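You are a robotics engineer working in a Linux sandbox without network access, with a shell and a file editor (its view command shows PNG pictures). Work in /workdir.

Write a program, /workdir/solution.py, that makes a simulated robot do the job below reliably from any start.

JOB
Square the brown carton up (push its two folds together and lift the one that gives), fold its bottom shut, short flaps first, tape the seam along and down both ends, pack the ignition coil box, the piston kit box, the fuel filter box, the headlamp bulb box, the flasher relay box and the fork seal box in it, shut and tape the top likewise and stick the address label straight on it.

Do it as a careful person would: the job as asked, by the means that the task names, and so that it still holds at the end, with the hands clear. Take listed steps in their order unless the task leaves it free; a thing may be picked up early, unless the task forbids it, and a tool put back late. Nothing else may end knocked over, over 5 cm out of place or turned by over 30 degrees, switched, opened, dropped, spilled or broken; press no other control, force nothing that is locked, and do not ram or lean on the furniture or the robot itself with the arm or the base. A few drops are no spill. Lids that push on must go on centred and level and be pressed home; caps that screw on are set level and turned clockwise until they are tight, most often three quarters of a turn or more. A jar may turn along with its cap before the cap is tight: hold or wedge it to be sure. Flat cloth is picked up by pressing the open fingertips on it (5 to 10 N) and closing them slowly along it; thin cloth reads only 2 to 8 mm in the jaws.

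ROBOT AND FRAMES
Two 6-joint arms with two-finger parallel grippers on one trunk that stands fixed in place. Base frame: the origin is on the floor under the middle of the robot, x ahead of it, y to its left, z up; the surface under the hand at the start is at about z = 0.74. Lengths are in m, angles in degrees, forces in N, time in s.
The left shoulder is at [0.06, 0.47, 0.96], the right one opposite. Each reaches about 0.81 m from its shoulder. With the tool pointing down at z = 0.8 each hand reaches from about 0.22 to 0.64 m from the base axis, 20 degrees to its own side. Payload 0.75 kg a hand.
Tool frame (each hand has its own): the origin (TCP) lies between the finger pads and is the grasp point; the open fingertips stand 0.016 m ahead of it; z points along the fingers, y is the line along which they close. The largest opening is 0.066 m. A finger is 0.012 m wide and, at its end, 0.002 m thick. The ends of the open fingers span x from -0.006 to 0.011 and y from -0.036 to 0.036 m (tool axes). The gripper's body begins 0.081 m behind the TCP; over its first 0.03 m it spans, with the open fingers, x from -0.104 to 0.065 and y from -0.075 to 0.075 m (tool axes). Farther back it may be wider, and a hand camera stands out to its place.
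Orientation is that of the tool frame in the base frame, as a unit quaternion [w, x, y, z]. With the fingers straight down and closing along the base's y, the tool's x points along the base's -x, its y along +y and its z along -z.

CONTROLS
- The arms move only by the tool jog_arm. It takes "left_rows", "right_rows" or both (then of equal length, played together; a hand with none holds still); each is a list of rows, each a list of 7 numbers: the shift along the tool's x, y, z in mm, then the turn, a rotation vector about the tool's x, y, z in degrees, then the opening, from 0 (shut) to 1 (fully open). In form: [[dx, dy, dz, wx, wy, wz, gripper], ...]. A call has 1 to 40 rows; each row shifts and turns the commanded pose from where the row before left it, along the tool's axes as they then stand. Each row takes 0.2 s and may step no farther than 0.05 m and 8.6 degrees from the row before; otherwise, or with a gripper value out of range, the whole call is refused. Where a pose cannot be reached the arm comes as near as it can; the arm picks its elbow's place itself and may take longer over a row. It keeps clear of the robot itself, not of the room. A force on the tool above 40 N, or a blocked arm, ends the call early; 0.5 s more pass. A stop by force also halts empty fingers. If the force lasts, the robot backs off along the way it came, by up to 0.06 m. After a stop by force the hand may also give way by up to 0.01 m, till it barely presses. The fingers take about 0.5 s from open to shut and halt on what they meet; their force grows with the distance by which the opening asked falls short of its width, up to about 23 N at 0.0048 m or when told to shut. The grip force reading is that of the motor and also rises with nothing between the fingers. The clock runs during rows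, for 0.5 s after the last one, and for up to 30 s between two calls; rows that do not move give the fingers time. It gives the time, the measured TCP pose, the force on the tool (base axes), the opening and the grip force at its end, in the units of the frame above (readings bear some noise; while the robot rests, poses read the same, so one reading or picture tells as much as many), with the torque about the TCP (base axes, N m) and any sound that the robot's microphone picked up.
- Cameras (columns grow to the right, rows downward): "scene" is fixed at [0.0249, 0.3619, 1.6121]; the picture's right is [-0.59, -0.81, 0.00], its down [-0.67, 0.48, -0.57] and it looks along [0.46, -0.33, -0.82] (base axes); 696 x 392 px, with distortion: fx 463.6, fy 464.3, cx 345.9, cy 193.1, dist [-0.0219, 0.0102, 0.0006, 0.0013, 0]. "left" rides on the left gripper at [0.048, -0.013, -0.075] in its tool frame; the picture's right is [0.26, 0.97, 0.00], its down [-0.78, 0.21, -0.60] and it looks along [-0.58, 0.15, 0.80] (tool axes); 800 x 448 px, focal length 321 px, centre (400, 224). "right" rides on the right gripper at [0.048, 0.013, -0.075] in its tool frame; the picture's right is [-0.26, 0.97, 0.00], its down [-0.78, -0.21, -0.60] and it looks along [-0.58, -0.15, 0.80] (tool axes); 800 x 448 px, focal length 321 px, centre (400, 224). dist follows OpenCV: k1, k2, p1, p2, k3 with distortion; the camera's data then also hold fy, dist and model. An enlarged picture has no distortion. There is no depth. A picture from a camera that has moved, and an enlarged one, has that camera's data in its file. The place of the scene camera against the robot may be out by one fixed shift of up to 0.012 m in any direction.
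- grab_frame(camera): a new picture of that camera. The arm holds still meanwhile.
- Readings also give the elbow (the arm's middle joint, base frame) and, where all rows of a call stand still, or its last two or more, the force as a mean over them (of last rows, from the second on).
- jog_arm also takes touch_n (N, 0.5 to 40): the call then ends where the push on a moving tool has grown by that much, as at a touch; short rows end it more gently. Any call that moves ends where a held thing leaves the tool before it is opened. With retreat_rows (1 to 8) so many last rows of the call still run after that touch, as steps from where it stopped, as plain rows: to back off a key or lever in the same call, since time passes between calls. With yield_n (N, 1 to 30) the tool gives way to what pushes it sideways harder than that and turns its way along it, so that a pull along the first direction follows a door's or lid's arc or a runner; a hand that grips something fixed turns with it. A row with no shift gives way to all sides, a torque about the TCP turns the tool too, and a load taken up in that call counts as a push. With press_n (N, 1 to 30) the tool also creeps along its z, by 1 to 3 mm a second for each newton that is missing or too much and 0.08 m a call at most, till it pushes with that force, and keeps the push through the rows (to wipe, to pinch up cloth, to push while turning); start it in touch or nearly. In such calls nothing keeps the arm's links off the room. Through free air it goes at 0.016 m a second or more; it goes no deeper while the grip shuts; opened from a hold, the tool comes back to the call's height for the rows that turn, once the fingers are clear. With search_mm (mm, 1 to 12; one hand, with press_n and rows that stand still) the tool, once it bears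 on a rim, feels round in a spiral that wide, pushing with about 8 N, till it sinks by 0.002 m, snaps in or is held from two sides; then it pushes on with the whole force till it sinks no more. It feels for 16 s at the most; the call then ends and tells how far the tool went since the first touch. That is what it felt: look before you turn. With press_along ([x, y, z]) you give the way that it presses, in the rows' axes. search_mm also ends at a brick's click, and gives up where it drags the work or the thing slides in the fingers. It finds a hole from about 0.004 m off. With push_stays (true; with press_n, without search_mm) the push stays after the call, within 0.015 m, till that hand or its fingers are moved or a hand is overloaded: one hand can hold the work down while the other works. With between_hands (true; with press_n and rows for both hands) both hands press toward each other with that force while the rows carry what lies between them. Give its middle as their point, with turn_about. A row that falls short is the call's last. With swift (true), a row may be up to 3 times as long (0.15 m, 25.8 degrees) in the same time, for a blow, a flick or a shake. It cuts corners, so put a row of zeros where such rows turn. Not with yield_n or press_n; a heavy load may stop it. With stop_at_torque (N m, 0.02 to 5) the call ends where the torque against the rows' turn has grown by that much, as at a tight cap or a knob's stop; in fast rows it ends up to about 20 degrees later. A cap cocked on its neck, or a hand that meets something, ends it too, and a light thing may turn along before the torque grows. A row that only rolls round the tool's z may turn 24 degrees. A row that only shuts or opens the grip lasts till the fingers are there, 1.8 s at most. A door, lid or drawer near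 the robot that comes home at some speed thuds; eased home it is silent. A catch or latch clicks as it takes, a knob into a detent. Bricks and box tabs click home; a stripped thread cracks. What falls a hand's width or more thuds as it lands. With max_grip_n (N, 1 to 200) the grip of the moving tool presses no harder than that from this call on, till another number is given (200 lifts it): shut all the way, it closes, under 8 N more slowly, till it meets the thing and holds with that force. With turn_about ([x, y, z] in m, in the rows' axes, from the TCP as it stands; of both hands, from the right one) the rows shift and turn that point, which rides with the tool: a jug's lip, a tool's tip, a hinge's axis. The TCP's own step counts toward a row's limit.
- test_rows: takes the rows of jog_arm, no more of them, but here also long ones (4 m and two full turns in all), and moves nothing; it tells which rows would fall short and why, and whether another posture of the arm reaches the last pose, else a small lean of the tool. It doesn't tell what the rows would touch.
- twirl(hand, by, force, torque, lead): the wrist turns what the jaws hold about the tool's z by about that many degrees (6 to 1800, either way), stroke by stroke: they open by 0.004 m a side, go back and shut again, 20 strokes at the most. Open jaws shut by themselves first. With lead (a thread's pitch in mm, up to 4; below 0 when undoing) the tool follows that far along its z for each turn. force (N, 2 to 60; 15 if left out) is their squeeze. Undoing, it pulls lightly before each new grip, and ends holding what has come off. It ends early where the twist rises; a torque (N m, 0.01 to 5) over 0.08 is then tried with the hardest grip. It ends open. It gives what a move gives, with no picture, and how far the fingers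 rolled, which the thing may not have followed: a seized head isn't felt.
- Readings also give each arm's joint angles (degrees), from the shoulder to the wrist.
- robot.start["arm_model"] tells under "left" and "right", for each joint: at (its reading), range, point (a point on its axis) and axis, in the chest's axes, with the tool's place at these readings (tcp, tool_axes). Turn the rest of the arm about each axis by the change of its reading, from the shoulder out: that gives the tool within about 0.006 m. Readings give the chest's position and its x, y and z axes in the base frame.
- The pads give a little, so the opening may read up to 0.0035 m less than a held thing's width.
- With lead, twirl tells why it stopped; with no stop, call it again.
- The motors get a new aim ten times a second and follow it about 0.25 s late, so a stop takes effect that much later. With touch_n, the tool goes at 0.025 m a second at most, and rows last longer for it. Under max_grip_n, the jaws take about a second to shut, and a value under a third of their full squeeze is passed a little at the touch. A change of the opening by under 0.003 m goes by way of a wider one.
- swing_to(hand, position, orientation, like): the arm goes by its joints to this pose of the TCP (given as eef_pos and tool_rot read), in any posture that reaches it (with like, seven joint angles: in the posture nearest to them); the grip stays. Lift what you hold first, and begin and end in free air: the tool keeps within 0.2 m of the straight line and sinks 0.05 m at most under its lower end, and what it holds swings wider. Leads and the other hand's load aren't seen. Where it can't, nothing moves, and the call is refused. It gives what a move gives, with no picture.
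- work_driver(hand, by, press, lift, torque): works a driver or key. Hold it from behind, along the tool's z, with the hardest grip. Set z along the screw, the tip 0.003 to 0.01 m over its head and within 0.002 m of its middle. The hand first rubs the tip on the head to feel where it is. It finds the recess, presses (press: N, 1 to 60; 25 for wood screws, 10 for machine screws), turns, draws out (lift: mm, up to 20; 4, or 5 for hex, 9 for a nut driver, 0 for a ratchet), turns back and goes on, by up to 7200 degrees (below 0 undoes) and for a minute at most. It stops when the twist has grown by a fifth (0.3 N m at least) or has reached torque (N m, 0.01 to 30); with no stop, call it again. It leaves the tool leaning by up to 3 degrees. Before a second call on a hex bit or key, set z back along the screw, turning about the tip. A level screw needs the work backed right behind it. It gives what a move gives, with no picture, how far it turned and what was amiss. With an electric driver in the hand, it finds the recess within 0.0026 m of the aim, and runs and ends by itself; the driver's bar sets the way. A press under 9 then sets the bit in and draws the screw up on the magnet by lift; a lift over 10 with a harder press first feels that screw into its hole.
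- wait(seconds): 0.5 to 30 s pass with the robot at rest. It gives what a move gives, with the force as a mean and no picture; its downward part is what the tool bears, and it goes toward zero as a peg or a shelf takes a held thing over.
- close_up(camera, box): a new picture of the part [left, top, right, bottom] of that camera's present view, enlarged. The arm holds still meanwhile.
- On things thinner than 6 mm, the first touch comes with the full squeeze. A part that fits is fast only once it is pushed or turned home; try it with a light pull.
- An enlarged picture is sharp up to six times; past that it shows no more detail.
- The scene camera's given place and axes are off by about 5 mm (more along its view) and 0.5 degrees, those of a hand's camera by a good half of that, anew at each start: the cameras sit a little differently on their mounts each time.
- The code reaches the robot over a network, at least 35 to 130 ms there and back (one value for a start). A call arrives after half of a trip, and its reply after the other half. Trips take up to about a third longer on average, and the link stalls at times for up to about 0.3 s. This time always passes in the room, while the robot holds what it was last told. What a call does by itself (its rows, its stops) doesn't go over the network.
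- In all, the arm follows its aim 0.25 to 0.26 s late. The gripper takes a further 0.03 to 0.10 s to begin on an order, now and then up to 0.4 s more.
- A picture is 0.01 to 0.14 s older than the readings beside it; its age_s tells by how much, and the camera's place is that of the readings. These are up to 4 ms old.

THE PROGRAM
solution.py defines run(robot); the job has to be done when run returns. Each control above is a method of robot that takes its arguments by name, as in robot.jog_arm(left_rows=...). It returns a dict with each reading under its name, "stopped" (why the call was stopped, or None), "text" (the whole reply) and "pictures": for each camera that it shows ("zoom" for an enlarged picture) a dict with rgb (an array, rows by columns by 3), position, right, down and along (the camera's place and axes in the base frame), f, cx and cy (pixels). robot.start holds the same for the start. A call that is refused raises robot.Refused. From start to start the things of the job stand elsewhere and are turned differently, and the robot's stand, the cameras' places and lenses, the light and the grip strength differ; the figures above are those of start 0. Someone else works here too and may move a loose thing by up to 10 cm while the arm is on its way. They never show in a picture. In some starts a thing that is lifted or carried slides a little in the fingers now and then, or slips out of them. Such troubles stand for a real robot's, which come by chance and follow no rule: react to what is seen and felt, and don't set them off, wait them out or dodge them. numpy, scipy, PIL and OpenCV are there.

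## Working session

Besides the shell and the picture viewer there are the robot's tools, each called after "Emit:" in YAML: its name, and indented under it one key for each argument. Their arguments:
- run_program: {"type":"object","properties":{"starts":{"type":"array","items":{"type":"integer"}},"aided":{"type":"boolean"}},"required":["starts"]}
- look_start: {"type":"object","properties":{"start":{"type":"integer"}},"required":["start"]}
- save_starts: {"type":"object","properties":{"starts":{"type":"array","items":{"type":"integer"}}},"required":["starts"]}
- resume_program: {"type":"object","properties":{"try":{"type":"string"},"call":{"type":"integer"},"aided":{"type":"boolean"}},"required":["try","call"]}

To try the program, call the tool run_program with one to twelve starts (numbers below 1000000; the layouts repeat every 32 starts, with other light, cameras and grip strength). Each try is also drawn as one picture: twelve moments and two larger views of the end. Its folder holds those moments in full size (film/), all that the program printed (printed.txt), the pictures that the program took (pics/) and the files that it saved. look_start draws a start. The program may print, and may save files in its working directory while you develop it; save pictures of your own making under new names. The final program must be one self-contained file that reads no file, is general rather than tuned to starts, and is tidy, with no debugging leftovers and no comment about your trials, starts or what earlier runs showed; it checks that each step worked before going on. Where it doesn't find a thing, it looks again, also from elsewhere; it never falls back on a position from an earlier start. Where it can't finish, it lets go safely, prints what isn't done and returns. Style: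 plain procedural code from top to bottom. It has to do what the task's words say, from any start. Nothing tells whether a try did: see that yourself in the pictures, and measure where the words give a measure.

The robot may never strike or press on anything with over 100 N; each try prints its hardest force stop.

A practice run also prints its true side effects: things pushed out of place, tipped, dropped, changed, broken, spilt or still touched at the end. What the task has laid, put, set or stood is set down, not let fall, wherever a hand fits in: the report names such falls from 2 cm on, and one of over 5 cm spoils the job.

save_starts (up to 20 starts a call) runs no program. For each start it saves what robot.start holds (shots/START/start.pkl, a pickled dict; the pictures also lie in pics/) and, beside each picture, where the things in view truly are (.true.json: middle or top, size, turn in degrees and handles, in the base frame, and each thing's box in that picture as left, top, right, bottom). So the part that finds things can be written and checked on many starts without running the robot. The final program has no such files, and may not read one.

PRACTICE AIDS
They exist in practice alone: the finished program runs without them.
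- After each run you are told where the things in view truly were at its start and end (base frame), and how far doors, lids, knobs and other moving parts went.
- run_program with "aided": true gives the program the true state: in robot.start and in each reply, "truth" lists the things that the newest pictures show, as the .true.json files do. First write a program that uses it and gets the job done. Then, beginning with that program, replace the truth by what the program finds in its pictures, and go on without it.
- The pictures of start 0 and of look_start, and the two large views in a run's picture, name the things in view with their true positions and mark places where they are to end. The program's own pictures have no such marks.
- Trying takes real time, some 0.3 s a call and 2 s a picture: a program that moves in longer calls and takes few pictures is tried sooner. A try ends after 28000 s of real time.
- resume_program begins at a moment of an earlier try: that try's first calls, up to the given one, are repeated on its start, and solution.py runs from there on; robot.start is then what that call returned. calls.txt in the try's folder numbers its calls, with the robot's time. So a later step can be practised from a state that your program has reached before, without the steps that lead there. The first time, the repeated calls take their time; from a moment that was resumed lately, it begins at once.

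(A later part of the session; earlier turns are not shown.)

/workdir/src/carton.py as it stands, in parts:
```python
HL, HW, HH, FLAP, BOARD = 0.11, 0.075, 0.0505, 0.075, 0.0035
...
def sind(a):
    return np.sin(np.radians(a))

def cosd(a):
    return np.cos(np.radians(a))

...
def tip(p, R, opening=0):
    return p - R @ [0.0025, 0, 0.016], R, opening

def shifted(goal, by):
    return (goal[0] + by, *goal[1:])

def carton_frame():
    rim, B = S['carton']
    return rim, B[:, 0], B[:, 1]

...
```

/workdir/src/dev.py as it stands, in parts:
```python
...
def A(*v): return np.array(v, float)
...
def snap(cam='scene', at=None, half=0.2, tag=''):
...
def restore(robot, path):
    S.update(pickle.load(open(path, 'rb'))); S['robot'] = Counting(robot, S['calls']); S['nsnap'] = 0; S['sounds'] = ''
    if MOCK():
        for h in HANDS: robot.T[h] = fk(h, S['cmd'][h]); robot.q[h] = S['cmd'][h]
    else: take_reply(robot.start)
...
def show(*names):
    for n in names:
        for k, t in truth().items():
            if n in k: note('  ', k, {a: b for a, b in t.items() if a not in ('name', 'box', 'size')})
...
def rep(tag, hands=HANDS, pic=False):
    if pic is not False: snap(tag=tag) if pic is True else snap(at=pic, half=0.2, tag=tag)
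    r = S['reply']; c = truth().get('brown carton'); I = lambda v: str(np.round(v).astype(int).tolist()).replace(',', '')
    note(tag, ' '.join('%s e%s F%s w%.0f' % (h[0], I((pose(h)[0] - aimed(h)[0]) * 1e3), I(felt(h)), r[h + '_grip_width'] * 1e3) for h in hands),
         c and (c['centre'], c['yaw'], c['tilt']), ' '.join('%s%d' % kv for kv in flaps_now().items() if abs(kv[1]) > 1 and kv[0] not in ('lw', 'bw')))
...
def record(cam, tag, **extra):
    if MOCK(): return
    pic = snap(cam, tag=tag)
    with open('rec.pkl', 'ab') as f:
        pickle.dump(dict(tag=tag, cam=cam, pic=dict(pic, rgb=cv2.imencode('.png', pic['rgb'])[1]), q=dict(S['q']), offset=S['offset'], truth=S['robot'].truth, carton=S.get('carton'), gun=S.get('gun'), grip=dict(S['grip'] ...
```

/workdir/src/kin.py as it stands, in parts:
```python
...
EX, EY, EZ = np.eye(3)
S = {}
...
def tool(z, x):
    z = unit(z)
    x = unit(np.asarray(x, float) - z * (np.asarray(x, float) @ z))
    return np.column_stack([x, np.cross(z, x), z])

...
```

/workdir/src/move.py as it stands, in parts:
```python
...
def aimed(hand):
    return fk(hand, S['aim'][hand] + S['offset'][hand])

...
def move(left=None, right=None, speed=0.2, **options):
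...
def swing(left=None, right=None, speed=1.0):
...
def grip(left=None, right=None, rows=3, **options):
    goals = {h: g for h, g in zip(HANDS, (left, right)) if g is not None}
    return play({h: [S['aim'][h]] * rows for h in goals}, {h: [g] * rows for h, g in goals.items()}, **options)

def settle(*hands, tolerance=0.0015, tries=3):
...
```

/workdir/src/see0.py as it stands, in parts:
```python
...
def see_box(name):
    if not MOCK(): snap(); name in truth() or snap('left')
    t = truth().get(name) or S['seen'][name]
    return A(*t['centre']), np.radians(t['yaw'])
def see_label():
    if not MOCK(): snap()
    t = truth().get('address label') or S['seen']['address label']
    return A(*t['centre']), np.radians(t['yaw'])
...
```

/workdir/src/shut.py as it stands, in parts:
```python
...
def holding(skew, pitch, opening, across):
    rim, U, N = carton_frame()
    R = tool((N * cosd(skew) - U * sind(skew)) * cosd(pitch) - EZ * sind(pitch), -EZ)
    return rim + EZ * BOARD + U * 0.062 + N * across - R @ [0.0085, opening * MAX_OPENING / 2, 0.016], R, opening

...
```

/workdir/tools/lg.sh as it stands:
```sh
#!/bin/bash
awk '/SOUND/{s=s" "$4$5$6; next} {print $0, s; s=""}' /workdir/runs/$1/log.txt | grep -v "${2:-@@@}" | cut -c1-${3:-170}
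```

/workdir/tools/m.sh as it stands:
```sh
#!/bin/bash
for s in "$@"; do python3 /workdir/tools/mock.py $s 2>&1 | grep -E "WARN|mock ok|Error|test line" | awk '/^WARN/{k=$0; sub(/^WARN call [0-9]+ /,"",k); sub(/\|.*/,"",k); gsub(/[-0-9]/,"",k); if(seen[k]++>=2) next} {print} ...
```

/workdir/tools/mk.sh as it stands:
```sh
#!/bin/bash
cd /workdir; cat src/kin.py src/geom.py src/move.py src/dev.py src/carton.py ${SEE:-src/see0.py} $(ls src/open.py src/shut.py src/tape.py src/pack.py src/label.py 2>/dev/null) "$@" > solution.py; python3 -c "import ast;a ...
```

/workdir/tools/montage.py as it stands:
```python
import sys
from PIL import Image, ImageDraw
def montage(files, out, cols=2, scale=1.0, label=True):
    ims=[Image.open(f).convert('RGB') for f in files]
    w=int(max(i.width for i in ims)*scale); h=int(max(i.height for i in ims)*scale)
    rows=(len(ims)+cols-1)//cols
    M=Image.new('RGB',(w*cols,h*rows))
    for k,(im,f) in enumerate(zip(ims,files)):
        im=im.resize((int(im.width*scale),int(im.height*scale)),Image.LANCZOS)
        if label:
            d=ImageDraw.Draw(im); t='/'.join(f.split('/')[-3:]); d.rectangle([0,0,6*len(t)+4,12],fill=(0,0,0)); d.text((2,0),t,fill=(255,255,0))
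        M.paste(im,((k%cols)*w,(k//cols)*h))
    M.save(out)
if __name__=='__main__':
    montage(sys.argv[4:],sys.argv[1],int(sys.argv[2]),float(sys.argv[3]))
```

View /workdir/view/a.png

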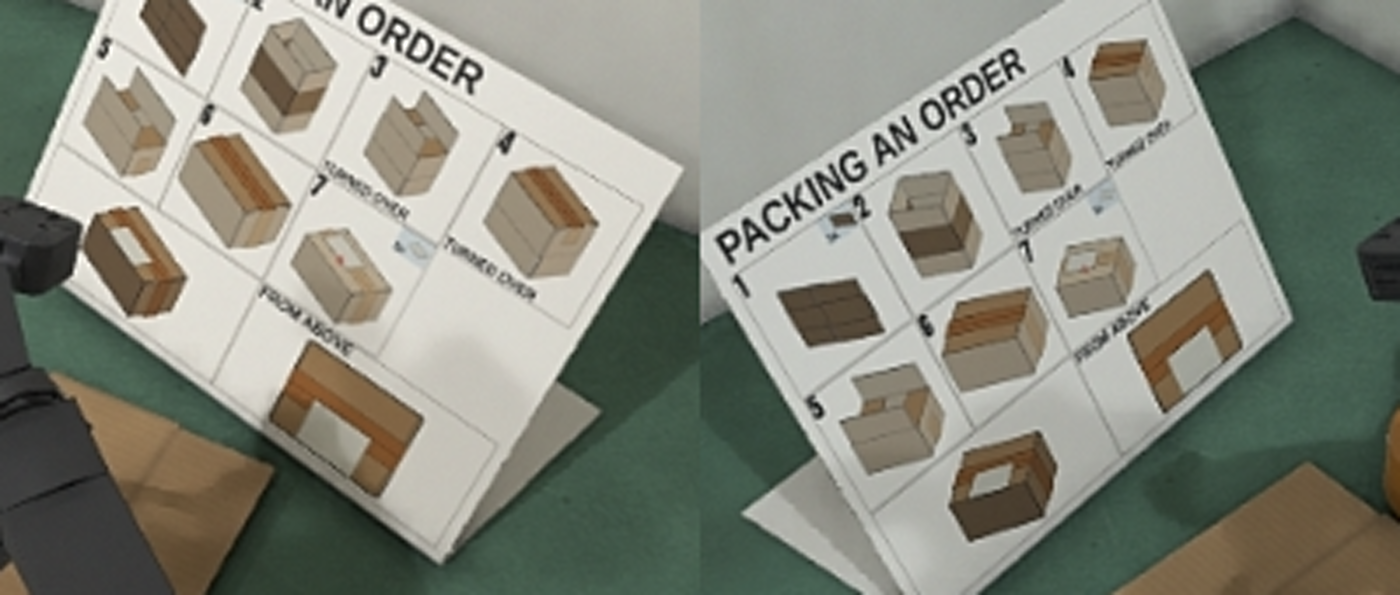

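```bash
cd /workdir; cat > src/label.py <<'E'

LABEL_LENGTH, LABEL_WIDTH, LABEL_HEIGHT = 0.114, 0.076, 0.815

def pinching(middle, along, pitch, ahead=0.0, lift=0.0, opening=0):
    """The fingertips over and under the near end of a label."""
    R = tool(along * cosd(pitch) - EZ * sind(pitch), np.cross(EZ, along))
    return tip(middle + along * (ahead + 0.014 - LABEL_LENGTH / 2) + EZ * lift, R, opening)

def take_label():
    middle, along = see_label()
    way = [pinching(middle, along, 35, *w) for w in ((-0.04, 0.07, 0.3), (-0.03, 0, 0.3), (0, -0.002, 0.3))]
    swing(right=way)
    move(right=way[1], speed=0.08)
    settle('right')
    record('right', 'before') #dev
    move(right=way[2], speed=0.04)
    grip(right=0, rows=5)
    record('right', 'pinched'); rep('pinched', ['right']); show('address') #dev
    move(right=[pinching(middle, along, 35, *w) for w in ((-0.01, 0.005), (-0.024, 0.02), (-0.039, 0.05))], speed=0.04)
    move(right=pinching(middle, along, 35, -0.02, 0.12), speed=0.1)
    S['load']['right'] = np.array([(*(aimed('right')[1].T @ along * d + [x, 0, 0.016]), 0.025) for d in (0.03, 0.08) for x in (-0.015, 0.015)])
    record('right', 'lifted'); rep('lifted', ['right']); show('address') #dev

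def stick_label():
    rim, U, N = carton_frame()
    middle = rim + N * 0.03 + EZ * BOARD
    at = lambda *w: pinching(middle, -U, *w)
    swing(right=[at(38, 0, 0.06), at(40, 0, 0), at(40, -0.04, 0.01)], speed=0.7)
    record('right', 'over'); rep('over', ['right'], pic=rim); show('address') #dev
    move(right=at(40, 0, 0.025), speed=0.05)
    for z in (0.014, 0.009, 0.005): #dev
        move(right=at(40, 0, z), speed=0.02); record('right', 'down'); rep('down', ['right'], pic=rim); show('address') #dev
    grip(right=0.1)
    rep('open', ['right'], pic=rim); show('address') #dev
    move(right=at(40, -0.03, 0.006, 0.1), speed=0.02)
    rep('drawn', ['right'], pic=rim); show('address') #dev
    move(right=at(40, -0.045, 0.05, 0.1), speed=0.06)
    S['load']['right'] = np.zeros((0, 4))
    record('right', 'left'); rep('left', ['right'], pic=rim); show('address') #dev
    R = tool(-N * cosd(65) - EZ * sind(65), -EZ)
    rub = lambda u, n, z=0.0: tip(middle + U * u + N * n + EZ * z, R)
    swing(right=[rub(-0.035, 0, 0.04), rub(0.045, 0)])
    for n in (0, -0.024, 0.024):
        move(right=[rub(-0.04, n, 0.012), rub(-0.04, n, 0.003)], speed=0.06)
        move(right=rub(-0.045, n), speed=0.01, push={'right': -EZ * 6})
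        move(right=rub(0.047, n), speed=0.06, push={'right': -EZ * 6 + U * 3})
        rep('rubbed', ['right'], pic=rim); show('address') #dev
        move(right=rub(0.047, n, 0.015), speed=0.02)
    move(right=rub(0.047, 0.05, 0.08))
E
python3 - <<'E'
p='/workdir/src/see0.py'; s=open(p).read()
s=s.replace("""    return A(*t['centre']), np.radians(t['yaw'])
def look_at_gun""","""    return A(*t['centre']), A(-sind(t['yaw']), cosd(t['yaw']), 0)
def look_at_gun"""); open(p,'w').write(s)
E
cat > exp/e43.py <<'E'
def run(robot):
    restore(robot, '/workdir/runs/069_start3/ck_taped.pkl')
    move(left=holding(10, 32, 0, -0.05), speed=0.04, push={'left': -EZ * 15})
    take_label(); stick_label()
    move(left=shifted(aimed('left'), EZ * 0.06)); snap(at=S['carton'][0], half=0.12, tag='end')
E
tools/mk.sh exp/e43.py && tools/m.sh 3
```

```text
WARN call 10 {'right q5': -7} | stick_label swing(right=[at(38, 0, 0.06), at(40, 0, 0), at(40, -0.04, 0.01)], spee
WARN call 18 {'right q5': -7} | stick_label swing(right=[rub(-0.035, 0, 0.04), rub(0.045, 0)])
mock ok, t=68
```

Emit:
resume_program:
  try: "069_start3"
  call: 436
  aided: true

```text
start 3: the program ran to its end; ended at 793 s after 53 calls; force stops 0; side effects: none; picture: runs/071_start3/film.png
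truly, at the start (base frame, m): brown carton middle [0.426, 0.034, 0.742], turned -91.0 degrees; ignition coil box middle [0.537, 0.35, 0.764], turned -94.0 degrees; brown carton inside top [0.382, 0.035, 0.818], turned -91.0 degrees; piston kit box middle [0.353, 0.382, 0.765], turned -92.0 degrees; fuel filter box middle [0.444, 0.37, 0.762], turned -99.0 degrees; headlamp bulb box middle [0.433, 0.26, 0.763], turned -93.0 degrees; flasher relay box middle [0.526, 0.241, 0.763], turned -100.0 degrees; fork seal box middle [0.342, 0.276, 0.756], turned -98.0 degrees; address label middle [0.415, -0.481, 0.815], turned -84.0 degrees; brown carton back bottom flap middle [0.334, -0.113, 0.751], turned to 0.0 degrees (shut 90.0, open 0.0); brown carton right bottom flap middle [0.337, -0.149, 0.744], turned to -0.0 degrees (shut 90.0, open 0.0); brown carton front bottom flap middle [0.338, 0.036, 0.742], turned to 0.0 degrees (shut 90.0, open 0.0); brown carton left bottom flap middle [0.342, 0.071, 0.748], turned to 0.0 degrees (shut 90.0, open 0.0); brown carton back wall middle [0.423, -0.116, 0.751], turned to 178.0 degrees (shut 90.0, open 0.0); order tray middle [0.438, 0.315, 0.746], turned -96.0 degrees; new pad pin middle [0.537, 0.508, 0.766], turned 35.0 degrees
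truly, at the end (base frame, m): brown carton middle [0.393, 0.034, 0.792], turned -55.0 degrees; address label middle [0.303, -0.028, 0.845], turned -145.0 degrees; brown carton front top flap middle [0.362, 0.012, 0.843], turned to 90.3 degrees (shut 90.0, open 0.0); brown carton left top flap middle [0.291, 0.049, 0.839], turned to 90.0 degrees (shut 90.0, open 0.0); brown carton back top flap middle [0.303, -0.037, 0.843], turned to 89.7 degrees (shut 90.0, open 0.0); brown carton right top flap middle [0.373, -0.074, 0.839], turned to 90.0 degrees (shut 90.0, open 0.0); brown carton back wall middle [0.271, -0.059, 0.792], turned to 92.6 degrees (shut 90.0, open 0.0); brown carton left wall middle [0.268, 0.079, 0.792], turned to 87.4 degrees (shut 90.0, open 0.0); brown carton right wall middle [0.396, -0.104, 0.792], turned to 87.4 degrees (shut 90.0, open 0.0); red tape gun middle [0.423, -0.335, 0.769], turned -2.0 degrees; order tray middle [0.438, 0.315, 0.746], turned -96.0 degrees; carton leaflet middle [0.774, 0.015, 0.873], turned -85.0 degrees; label feeder middle [0.441, -0.478, 0.777], turned -84.0 degrees
truly, parts that move: brown carton back bottom flap turns from 90 (shut) to 0 (open) degrees: 0 at the start, 0 to 0 on the way, 0 at the end; brown carton right bottom flap turns from 90 (shut) to 0 (open) degrees: -0 at the start, -0 to -0 on the way, -0 at the end; brown carton front bottom flap turns from 90 (shut) to 0 (open) degrees: 0 at the start, 0 to 90 on the way, 90 at the end; brown carton left bottom flap turns from 90 (shut) to 0 (open) degrees: 0 at the start, 0 to 0 on the way, 0 at the end; brown carton back wall turns from 90 (shut) to 0 (open) degrees: 178 at the start, 92.6 to 178 on the way, 92.6 at the end; brown carton front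 top flap turns from 90 (shut) to 0 (open) degrees: 90.3 at the start, 90.3 to 90.3 on the way, 90.3 at the end; brown carton left top flap turns from 90 (shut) to 0 (open) degrees: 90 at the start, 90 to 90 on the way, 90 at the end; brown carton back top flap turns from 90 (shut) to 0 (open) degrees: 90.1 at the start, 89.7 to 90.1 on the way, 89.7 at the end
```

```bash
cd /workdir; tools/lg.sh 071_start3 | sed 's/ [flbr]t[89].*//; s/address label//' | cut -c1-130; rm -f view/a.png; cd runs/071_start3; python3 ../../tools/montage.py ../../view/a.png 4 0.55 $(ls s0*.jpg | grep -v '_\.jpg' | head -24)
```

```text
741 READS right [-16.0, 1.2, 19.4] stretch 0.144 
743 pinched r e[5 0 5] F[-7 0 2] w5 ([0.424, 0.013, 0.792], -34.0, 90)
743     {'centre': [0.417, -0.481, 0.819], 'yaw': -84.0, 'tilt': 0, 'foot_top_z': [0.815, 0.822]} 
747 lifted r e[0 0 4] F[29 -1 -7] w0 ([0.424, 0.013, 0.792], -34.0, 90)
747     {'centre': [0.381, -0.485, 0.905], 'yaw': -84.0, 'tilt': 47, 'foot_top_z': [0.865, 0.945]} 
754 over r e[-2 0 0] F[0 0 0] w0 ([0.424, 0.013, 0.792], -34.0, 90)
754     {'centre': [0.359, -0.074, 0.879], 'yaw': -124.0, 'tilt': 37, 'foot_top_z': [0.845, 0.913]} 
757 down r e[-1 -1 2] F[1 1 -1] w0 ([0.424, 0.013, 0.792], -34.0, 90)
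757     {'centre': [0.365, -0.079, 0.857], 'yaw': -124.0, 'tilt': 0, 'foot_top_z': [0.845, 0.87]} 
758 down r e[-2 -1 6] F[2 2 -5] w0 ([0.424, 0.013, 0.792], -34.0, 90)
758     {'centre': [0.365, -0.079, 0.857], 'yaw': -124.0, 'tilt': 0, 'foot_top_z': [0.845, 0.869]} 
759 down r e[-2 -1 10] F[3 3 -7] w0 ([0.424, 0.013, 0.792], -34.0, 90)
759     {'centre': [0.365, -0.079, 0.857], 'yaw': -124.0, 'tilt': 0, 'foot_top_z': [0.845, 0.868]} 
760 open r e[1 -2 0] F[0 1 0] w6 ([0.424, 0.013, 0.792], -34.0, 90)
760     {'centre': [0.363, -0.078, 0.852], 'yaw': -124.0, 'tilt': 0, 'foot_top_z': [0.845, 0.859]} 
763 drawn r e[0 0 0] F[1 1 0] w6 ([0.424, 0.013, 0.792], -34.0, 90)
763     {'centre': [0.362, -0.077, 0.845], 'yaw': -124.0, 'tilt': 0, 'foot_top_z': [0.845, 0.845]} 
764 left r e[0 -1 0] F[-1 -1 1] w6 ([0.424, 0.013, 0.792], -34.0, 90)
764     {'centre': [0.362, -0.077, 0.845], 'yaw': -124.0, 'tilt': 0, 'foot_top_z': [0.845, 0.846]} 
775 rubbed r e[4 -6 3] F[-1 7 -14] w0 ([0.421, 0.015, 0.792], -36.0, 90)
775     {'centre': [0.356, -0.073, 0.845], 'yaw': -126.0, 'tilt': 0, 'foot_top_z': [0.845, 0.846]} 
782 rubbed r e[-15 9 3] F[3 4 -13] w0 ([0.418, 0.017, 0.792], -37.0, 90)
782     {'centre': [0.35, -0.069, 0.845], 'yaw': -127.0, 'tilt': 0, 'foot_top_z': [0.845, 0.846]} 
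790 rubbed r e[11 -11 2] F[-2 9 -15] w0 ([0.394, 0.034, 0.792], -55.0, 90)
790     {'centre': [0.303, -0.028, 0.845], 'yaw': -144.0, 'tilt': 0, 'foot_top_z': [0.845, 0.846]} 
```

View /workdir/view/a.png

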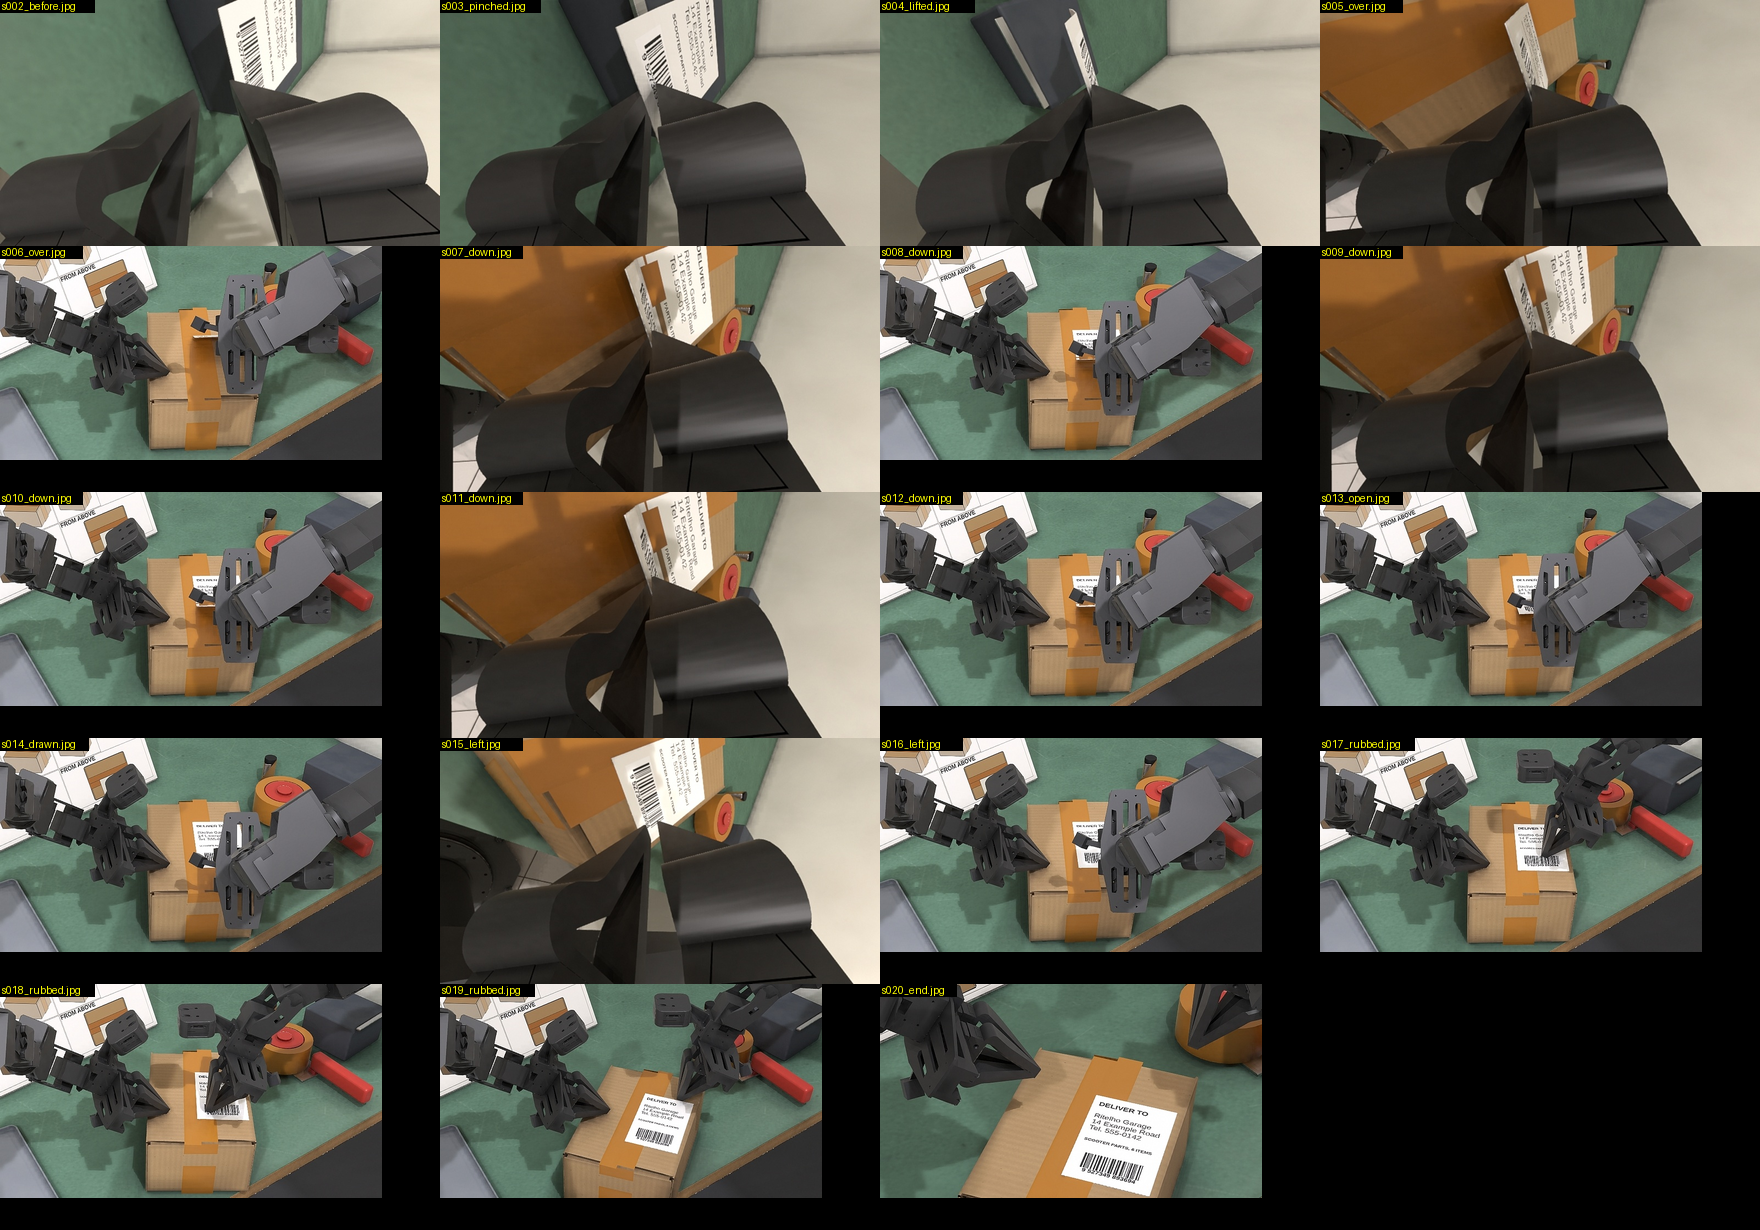

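```bash
cd /workdir; cat > tools/topdown.py <<'E'
import pickle,cv2,numpy as np,json,sys
def top(k):
    p=pickle.load(open(f'shots/{k}/start.pkl','rb'))['pictures']['scene']
    X,Y=np.meshgrid(np.arange(0.78,0.14,-0.0025),np.arange(0.50,-0.68,-0.0025),indexing='ij')
    d=np.stack([X,Y,0*X+0.742],-1)-p['position']; z=d@p['along']; x,y=d@p['right']/z,d@p['down']/z
    k1,k2,p1,p2,k3=p.get('dist',[0]*5); r2=x*x+y*y; g=1+k1*r2+k2*r2*r2
    u=p['cx']+p['f']*(x*g+2*p1*x*y+p2*(r2+2*x*x)); v=p['cy']+p.get('fy',p['f'])*(y*g+p1*(r2+2*y*y)+2*p2*x*y)
    im=cv2.remap(p['rgb'][:,:,::-1].copy(),u.astype('f4'),v.astype('f4'),cv2.INTER_CUBIC)
    for x in (0.25,0.65): r=int((0.78-x)/0.0025); im[r,::3]=(0,255,255)
    for y in (0.2,-0.25,-0.6): c=int((0.5-y)/0.0025); im[::3,c]=(0,255,255)
    cv2.putText(im,str(k),(5,250),0,0.7,(0,255,255),2); return im
ims=[top(k) for k in range(20)]
cv2.imwrite('view/a.png',np.vstack([np.hstack(ims[i:i+4]) for i in range(0,20,4)]))
E
python3 tools/topdown.py
```

```text
(no output)
```

View /workdir/view/a.png

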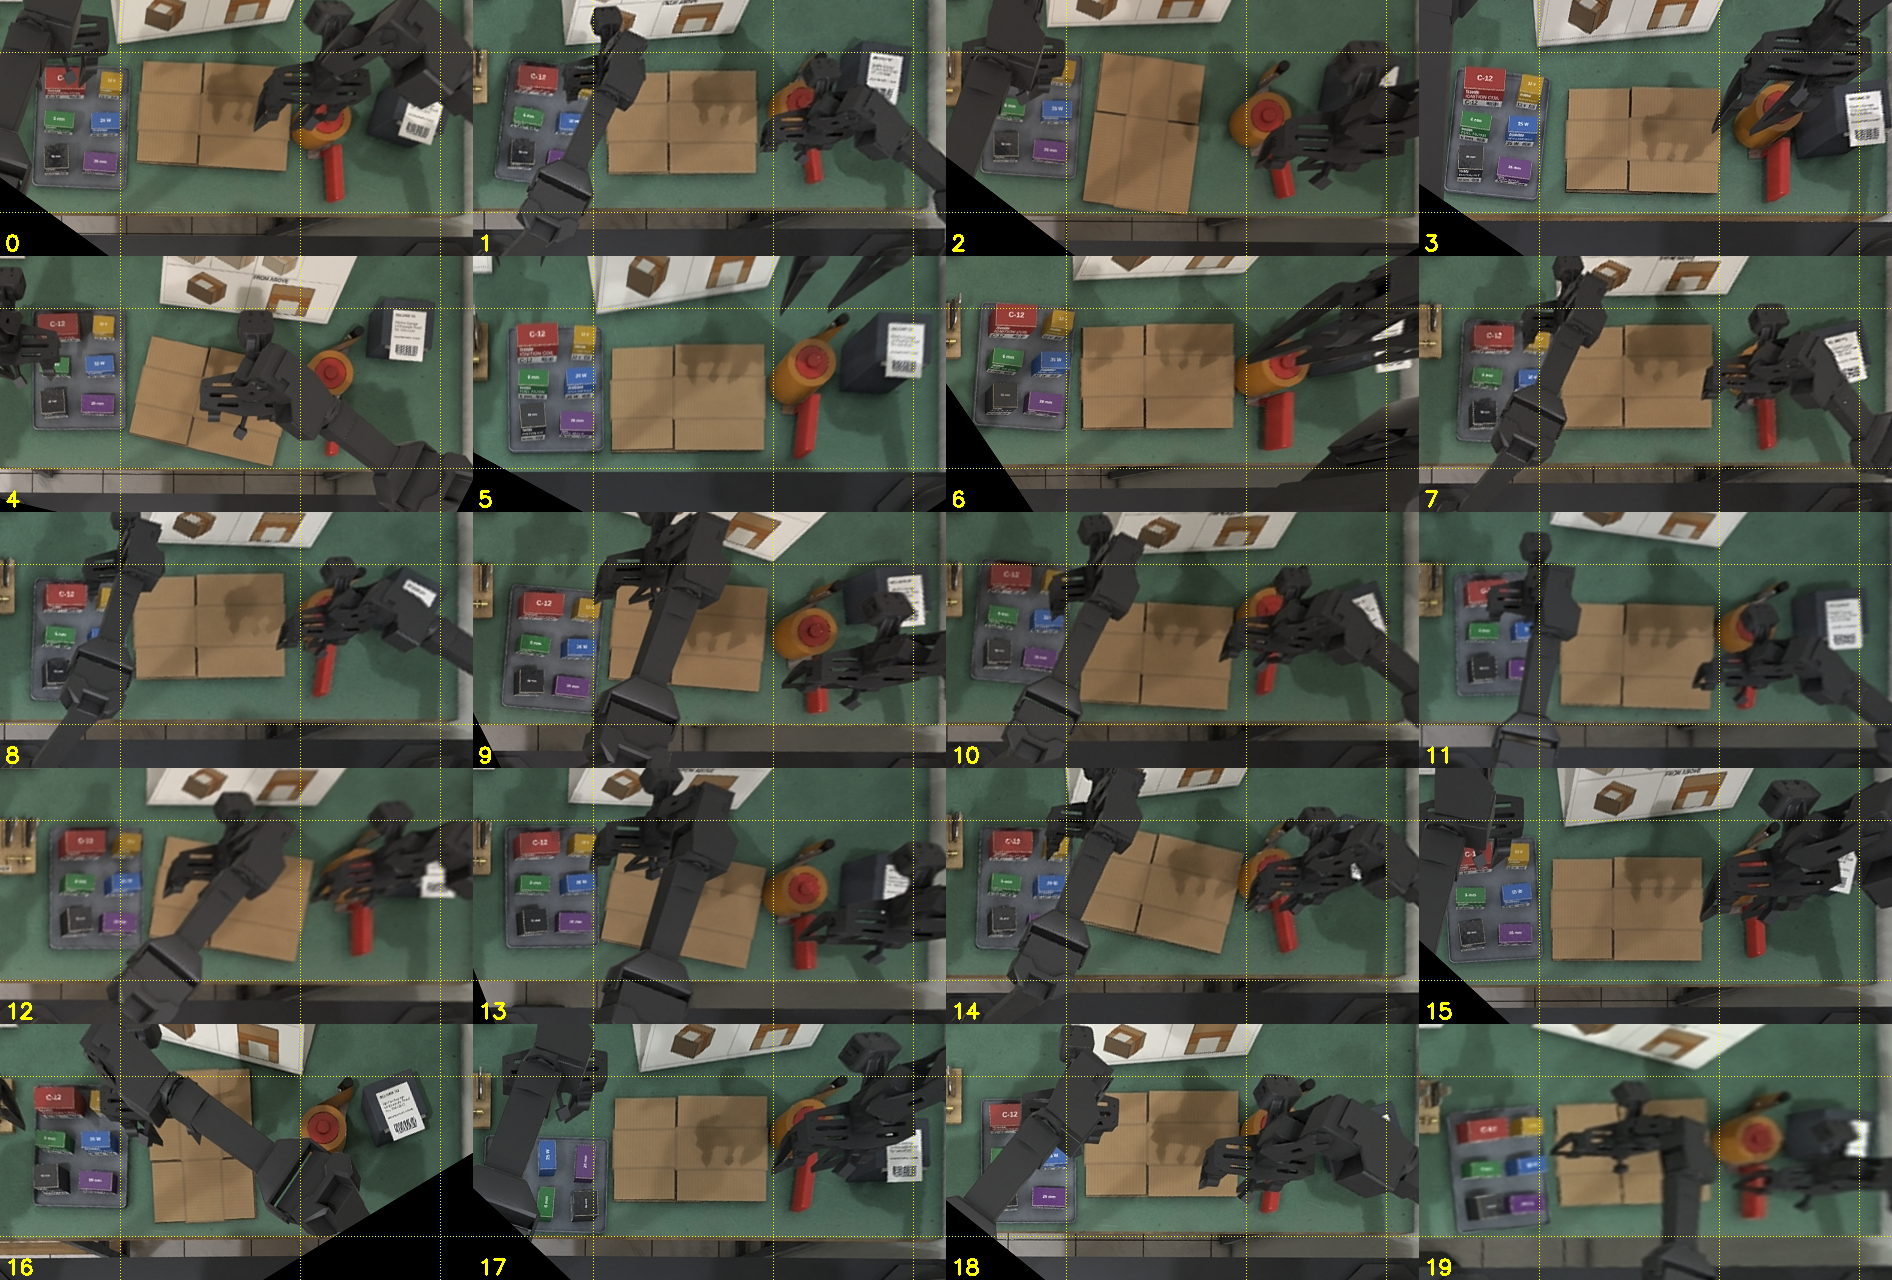

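```bash
cd /workdir; cat tools/ba0.py tools/fit0.py; cat src/base0.py | head -30; grep -l cal.pkl exp/*.py | xargs cat; python3 -c "
import pickle
s=pickle.load(open('shots/0/start.pkl','rb'))
for k,p in s['pictures'].items(): print(k,{a:(b if a!='rgb' else b.shape) for a,b in p.items()})"
```

```text
import sys; sys.path.insert(0,'src')
from kin import *
from scipy.optimize import least_squares
from scipy.sparse import lil_matrix
np.set_printoptions(precision=2,suppress=True,linewidth=200)
run=sys.argv[1]
D=pickle.load(open(f'runs/{run}/cal.pkl','rb'))
V=[]
for e in D['log']:
    if 'pic' in e and e['pic'][0]!='scene':
        h,pic=e['pic']; r=e['r']
        q=ik(h,np.array(r[h+'_eef_pos']),quat_mat(r[h+'_tool_rot']),read_joints(h,r))
        C=np.column_stack([pic['right'],pic['down'],pic['along']]); u,_,v=np.linalg.svd(C); C=u@v
        V.append(dict(h=h,rgb=pic['rgb'],q=q,c=np.array(pic['position']),C=C,dq=e['qc'][h]-e['prev'][h],qc=e['qc'][h]))
mask={}
for h in HANDS:
    st=np.array([v['rgb'].max(2) for v in V if v['h']==h]).astype(float)
    m=(np.percentile(st,80,axis=0)<110).astype(np.uint8)
    m=cv2.dilate(cv2.morphologyEx(m,cv2.MORPH_OPEN,np.ones((5,5))),np.ones((13,13)))
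    mask[h]=255*(1-m)
cv2.imwrite('view/mask.png',np.hstack([mask['left'],mask['right']]))
sift=cv2.SIFT_create(contrastThreshold=0.02)
for v in V:
    g=cv2.cvtColor(v['rgb'],cv2.COLOR_RGB2GRAY)
    k,d=sift.detectAndCompute(g,mask[v['h']]); v['uv']=np.array([p.pt for p in k])+0.5; v['d']=d
    v['n']=np.c_[(v['uv']-[400,224])/321.2,np.ones(len(k))]
print([len(v['uv']) for v in V])
bf=cv2.BFMatcher()
parent={}
def find(a):
    while parent.setdefault(a,a)!=a: a=parent[a]
    return a
np_=0
for i in range(len(V)):
    for j in range(i):
        a,b=V[i],V[j]
        m=[x for x,y in bf.knnMatch(a['d'],b['d'],k=2) if x.distance<0.72*y.distance]
        if len(m)<15: continue
        ia=np.array([x.queryIdx for x in m]); ib=np.array([x.trainIdx for x in m])
        ra=a['n'][ia]@a['C'].T; rb=b['n'][ib]@b['C'].T
        n=np.cross(ra,rb); dist=np.abs(n@(a['c']-b['c']))/np.linalg.norm(n,axis=1)
        ok=dist<0.06; ia,ib=ia[ok],ib[ok]
        if len(ia)<15: continue
        E,inl=cv2.findEssentialMat(a['n'][ia,:2],b['n'][ib,:2],np.eye(3),cv2.RANSAC,0.999,1.2/321)
        if inl is None or inl.sum()<14: continue
        np_+=1
        for x,y in zip(ia[inl[:,0]>0],ib[inl[:,0]>0]): parent[find((i,x))]=find((j,y))
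tr={}
for a in list(parent): tr.setdefault(find(a),[]).append(a)
tracks=[t for t in tr.values() if len(t)>=3 and len({i for i,_ in t})==len(t)]
print(np_,'pairs',len(tracks),'tracks')
def tri(t,cs,Cs):
    A=np.zeros((3,3)); b=np.zeros(3)
    for i,k in t:
        d=unit(Cs[i]@V[i]['n'][k]); M=np.eye(3)-np.outer(d,d); A+=M; b+=M@cs[i]
    return np.linalg.solve(A+1e-9*np.eye(3),b)
cs=np.array([v['c'] for v in V]); Cs=np.array([v['C'] for v in V])
X=np.array([tri(t,cs,Cs) for t in tracks])
ok=(X[:,2]>0.65)&(X[:,2]<1.1)&(X[:,0]>0.15)&(X[:,0]<0.95)&(np.abs(X[:,1])<0.9)
tracks=[t for t,o in zip(tracks,ok) if o]; X=X[ok]
I=np.array([i for t in tracks for i,_ in t]); J=np.array([j for j,t in enumerate(tracks) for _ in t]); N=np.array([V[i]['n'][k,:2] for t in tracks for i,k in t])
n=len(V); dc=np.zeros((n,3)); dr=np.zeros((n,3))
def skew(v): 
    K=np.zeros(v.shape[:-1]+(3,3)); K[...,0,1]=-v[...,2];K[...,0,2]=v[...,1];K[...,1,0]=v[...,2];K[...,1,2]=-v[...,0];K[...,2,0]=-v[...,1];K[...,2,1]=v[...,0]; return K
import scipy.sparse as sp, scipy.sparse.linalg as spl
for it in range(30):
    Ct=Rot.from_rotvec(dr).as_matrix()@Cs; d=X[J]-cs[I]-dc[I]; P=np.einsum('nji,nj->ni',Ct[I],d)
    res=(P[:,:2]/P[:,2:]-N)*321.2; e=np.linalg.norm(res,axis=1); sc=max(0.7,20*0.7**it); w=1/np.sqrt(1+(e/sc)**2)**(1 if it<10 else 2)
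    Jp=np.zeros((len(I),2,3)); Jp[:,0,0]=Jp[:,1,1]=1/P[:,2]; Jp[:,:,2]=-P[:,:2]/P[:,2:]**2; Jp*=321.2
    JX=Jp@Ct[I].transpose(0,2,1); Jr=JX@skew(d)
    rows=np.repeat(np.arange(2*len(I)),9); cols=np.repeat(np.c_[6*I[:,None]+np.arange(6),6*n+3*J[:,None]+np.arange(3)],2,axis=0).ravel()
    A=sp.csr_matrix(((np.concatenate([-JX,Jr,JX],2)*w[:,None,None]).ravel(),(rows,cols)),shape=(2*len(I),6*n+3*len(X)))
    pw=np.r_[np.tile([1/0.02]*3+[1/0.1]*3,n),np.full(3*len(X),0.0)]**2*0.25
    x0=np.r_[np.c_[dc,dr].ravel(),np.zeros(3*len(X))]
    st=spl.spsolve((A.T@A+sp.diags(pw+1e-1)).tocsc(),-A.T@(res*w[:,None]).ravel()-pw*x0)
    s=st[:6*n].reshape(n,6); dc+=s[:,:3]; dr=(Rot.from_rotvec(s[:,3:])*Rot.from_rotvec(dr)).as_rotvec(); X+=st[6*n:].reshape(-1,3)
print('median err',np.median(e),'inl',np.mean(e<1))
cnt=np.bincount(I[e<1],minlength=n)
for i,v in enumerate(V):
    p,R=fk(v['h'],v['q']); dR=Rot.from_rotvec(dr[i]).as_matrix()
    v['ct']=cs[i]+dc[i]; v['Ct']=dR@Cs[i]; v['cnt']=cnt[i]
    if len(sys.argv)>2: print(v['h'],cnt[i],dc[i]*1e3,np.degrees(dr[i]),'tool',np.degrees(R.T@dr[i]),'tcp',(v['ct']+dR@(p-cs[i])-p)*1e3)
good=np.bincount(J[e<1],minlength=len(X))>=3
print(np.histogram(X[good,2],bins=np.arange(0.72,0.8,0.004)))
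pickle.dump(dict(V=[{k:x for k,x in v.items() if k not in('rgb','d','uv','n')} for v in V],X=X,good=good,I=I[e<1],J=J[e<1],N=N[e<1]),open(f'runs/{run}/ba.pkl','wb'))
import sys; sys.path.insert(0,'src')
from kin import *
from scipy.optimize import least_squares
np.set_printoptions(precision=2,suppress=True,linewidth=200)
runs=['006_start0','006_start1','006_start3','006_start5']
def grav(h,q):
    p,R,pts,ax=chain(h,q)
    ms=[(0.8,(pts[1]+pts[2])/2+0.3*(pts[2]-pts[1])*0.6,1),(0.75,(pts[2]+pts[3])/2,2),(0.75,pts[3]+R[:,2]*0.1-R[:,0]*0.012,5)]
    t=np.zeros(6)
    for m,c,last in ms:
        for j in range(last+1): t[j]+=ax[j]@np.cross(c-pts[j],[0,0,-9.81*m])
    return t
for run in runs:
    B=pickle.load(open(f'runs/{run}/ba.pkl','rb')); V=[v for v in B['V'] if v['cnt']>=45]
    for v in V:
        p,R=fk(v['h'],v['q']); v['mp']=R.T@(v['c']-p); v['mR']=R.T@v['C']; v['g']=grav(v['h'],v['q'])
    if run==runs[0]:
        for h in HANDS: print(h,np.mean([v['mp'] for v in V if v['h']==h],0)*1e3,np.mean([v['mR'] for v in V if v['h']==h],0).T.round(4).tolist())
    for name,use in [('off',[1,0,0,0]),('off+g',[1,1,0,0]),('off+g+sg',[1,1,1,0]),('off+g+sg+dir',[1,1,1,1])]:
        def res(x,full=False):
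            out=[]; G=rotvec(x[:3])
            for v in V:
                o=7+30*HANDS.index(v['h']); y=x[o:o+30]
                q=v['q']+y[:6]+use[1]*y[12:18]*v['g']+use[2]*y[18:24]*np.tanh(v['g']/0.05)+use[3]*y[24:30]*np.sign(v['dq'])
                p,R=fk(v['h'],q); c=p+R@(v['mp']+y[6:9]); C=R@rotvec(y[9:12])@v['mR']
                ct=(1+x[6])*G@(v['ct']-[.4,0,.9])+[.4,0,.9]+x[3:6]
                out.append(np.r_[(c-ct)*1e3,np.degrees(logrot(C@(G@v['Ct']).T))*5])
            out=np.array(out)
            if full: return out
            pr=np.r_[np.full(7,1),np.tile(np.r_[np.full(6,1/0.05),np.full(3,1/0.003),np.full(3,1/0.006),np.full(18,1/0.05)],2)]
            return np.r_[out.ravel(),x*pr]
        s=least_squares(res,np.zeros(67),loss='soft_l1',max_nfev=15); o=res(s.x,True)
        print(run,name,'pos rms',o[:,:3].std(0),'rot',o[:,3:].std(0)/5)
        if name!='off+g':
          for k in (0,1):
            y=s.x[7+30*k:37+30*k]; print('    off',np.degrees(y[:6]),'cam',y[6:9]*1e3,np.degrees(y[9:12]), *(['g',np.degrees(y[12:18]),'sg',np.degrees(y[18:24])] if use[1] else []),*(['dir',np.degrees(y[24:])] if use[3] else []))
import time
import numpy as np
import cv2
from scipy.spatial.transform import Rotation as Rot

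S = {}
def quat_mat(q): return Rot.from_quat([q[1], q[2], q[3], q[0]]).as_matrix()
def pose(h):
    r = S['r']; return np.array(r[h + '_eef_pos'], float), quat_mat(r[h + '_tool_rot'])
def tool(z, x):
    z = np.array(z, float); z /= np.linalg.norm(z); x = np.array(x, float); x = x - z * (x @ z); x /= np.linalg.norm(x)
    return np.column_stack([x, np.cross(z, x), z])
def rows_to(p0, R0, p1, R1, g, step=0.04, turn=8):
    rv = Rot.from_matrix(R0.T @ R1).as_rotvec()
    n = int(max(1, np.ceil(np.linalg.norm(p1 - p0) / step), np.ceil(np.degrees(np.linalg.norm(rv)) / turn)))
    rows = []; R = R0
    for i in range(n):
        rows.append([*(R.T @ (p1 - p0) / n * 1000), *np.degrees(rv / n), g]); R = R @ Rot.from_rotvec(rv / n).as_matrix()
    return [[float(v) for v in r] for r in rows]
def go(h, p, R, g=1.0, **k):
    p0, R0 = pose(h); t=time.time()
    S['r'] = r = S['robot'].jog_arm(**{h + '_rows': rows_to(p0, R0, np.array(p, float), R, g)}, **k)
    p1, R1 = pose(h)
    print(h, 'err', np.round((p1 - p) * 1000, 1), np.round(np.degrees(Rot.from_matrix(R1 @ R.T).as_rotvec()), 1), r[h + '_force'], r['stopped'], list(r['pictures']), 'dt %.1f'%(time.time()-t), r['t'])
    return r
scene {'position': array([0.0249, 0.3619, 1.6121]), 'right': array([-0.5876, -0.8091,  0.    ]), 'down': array([-0.6675,  0.4848, -0.5652]), 'along': array([ 0.4573, -0.3321, -0.825 ]), 'f': 463.6, 'cx': 345.9, 'cy': 193.1, 'fy': 464.3, 'dist': array([-0.0219,  0.0102,  0.0006,  0.0013,  0.    ]), 'model': 'radial', 'age_s': 0.096, 'rgb': (392, 696, 3)}
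right {'position': array([ 0.3037, -0.0128,  1.0604]), 'right': array([ 0.2534,  0.9672, -0.0185]), 'down': array([ 0.7814, -0.1934,  0.5933]), 'along': array([ 0.5702, -0.1648, -0.8048]), 'f': 321.2, 'cx': 400.0, 'cy': 224.0, 'age_s': 0.107, 'rgb': (448, 800, 3)}
left {'position': array([0.3758, 0.3466, 1.062 ]), 'right': array([-0.2532,  0.9674,  0.0079]), 'down': array([0.7846, 0.2006, 0.5866]), 'along': array([ 0.5659,  0.1547, -0.8098]), 'f': 321.2, 'cx': 400.0, 'cy': 224.0, 'age_s': 0.101, 'rgb': (448, 800, 3)}
```

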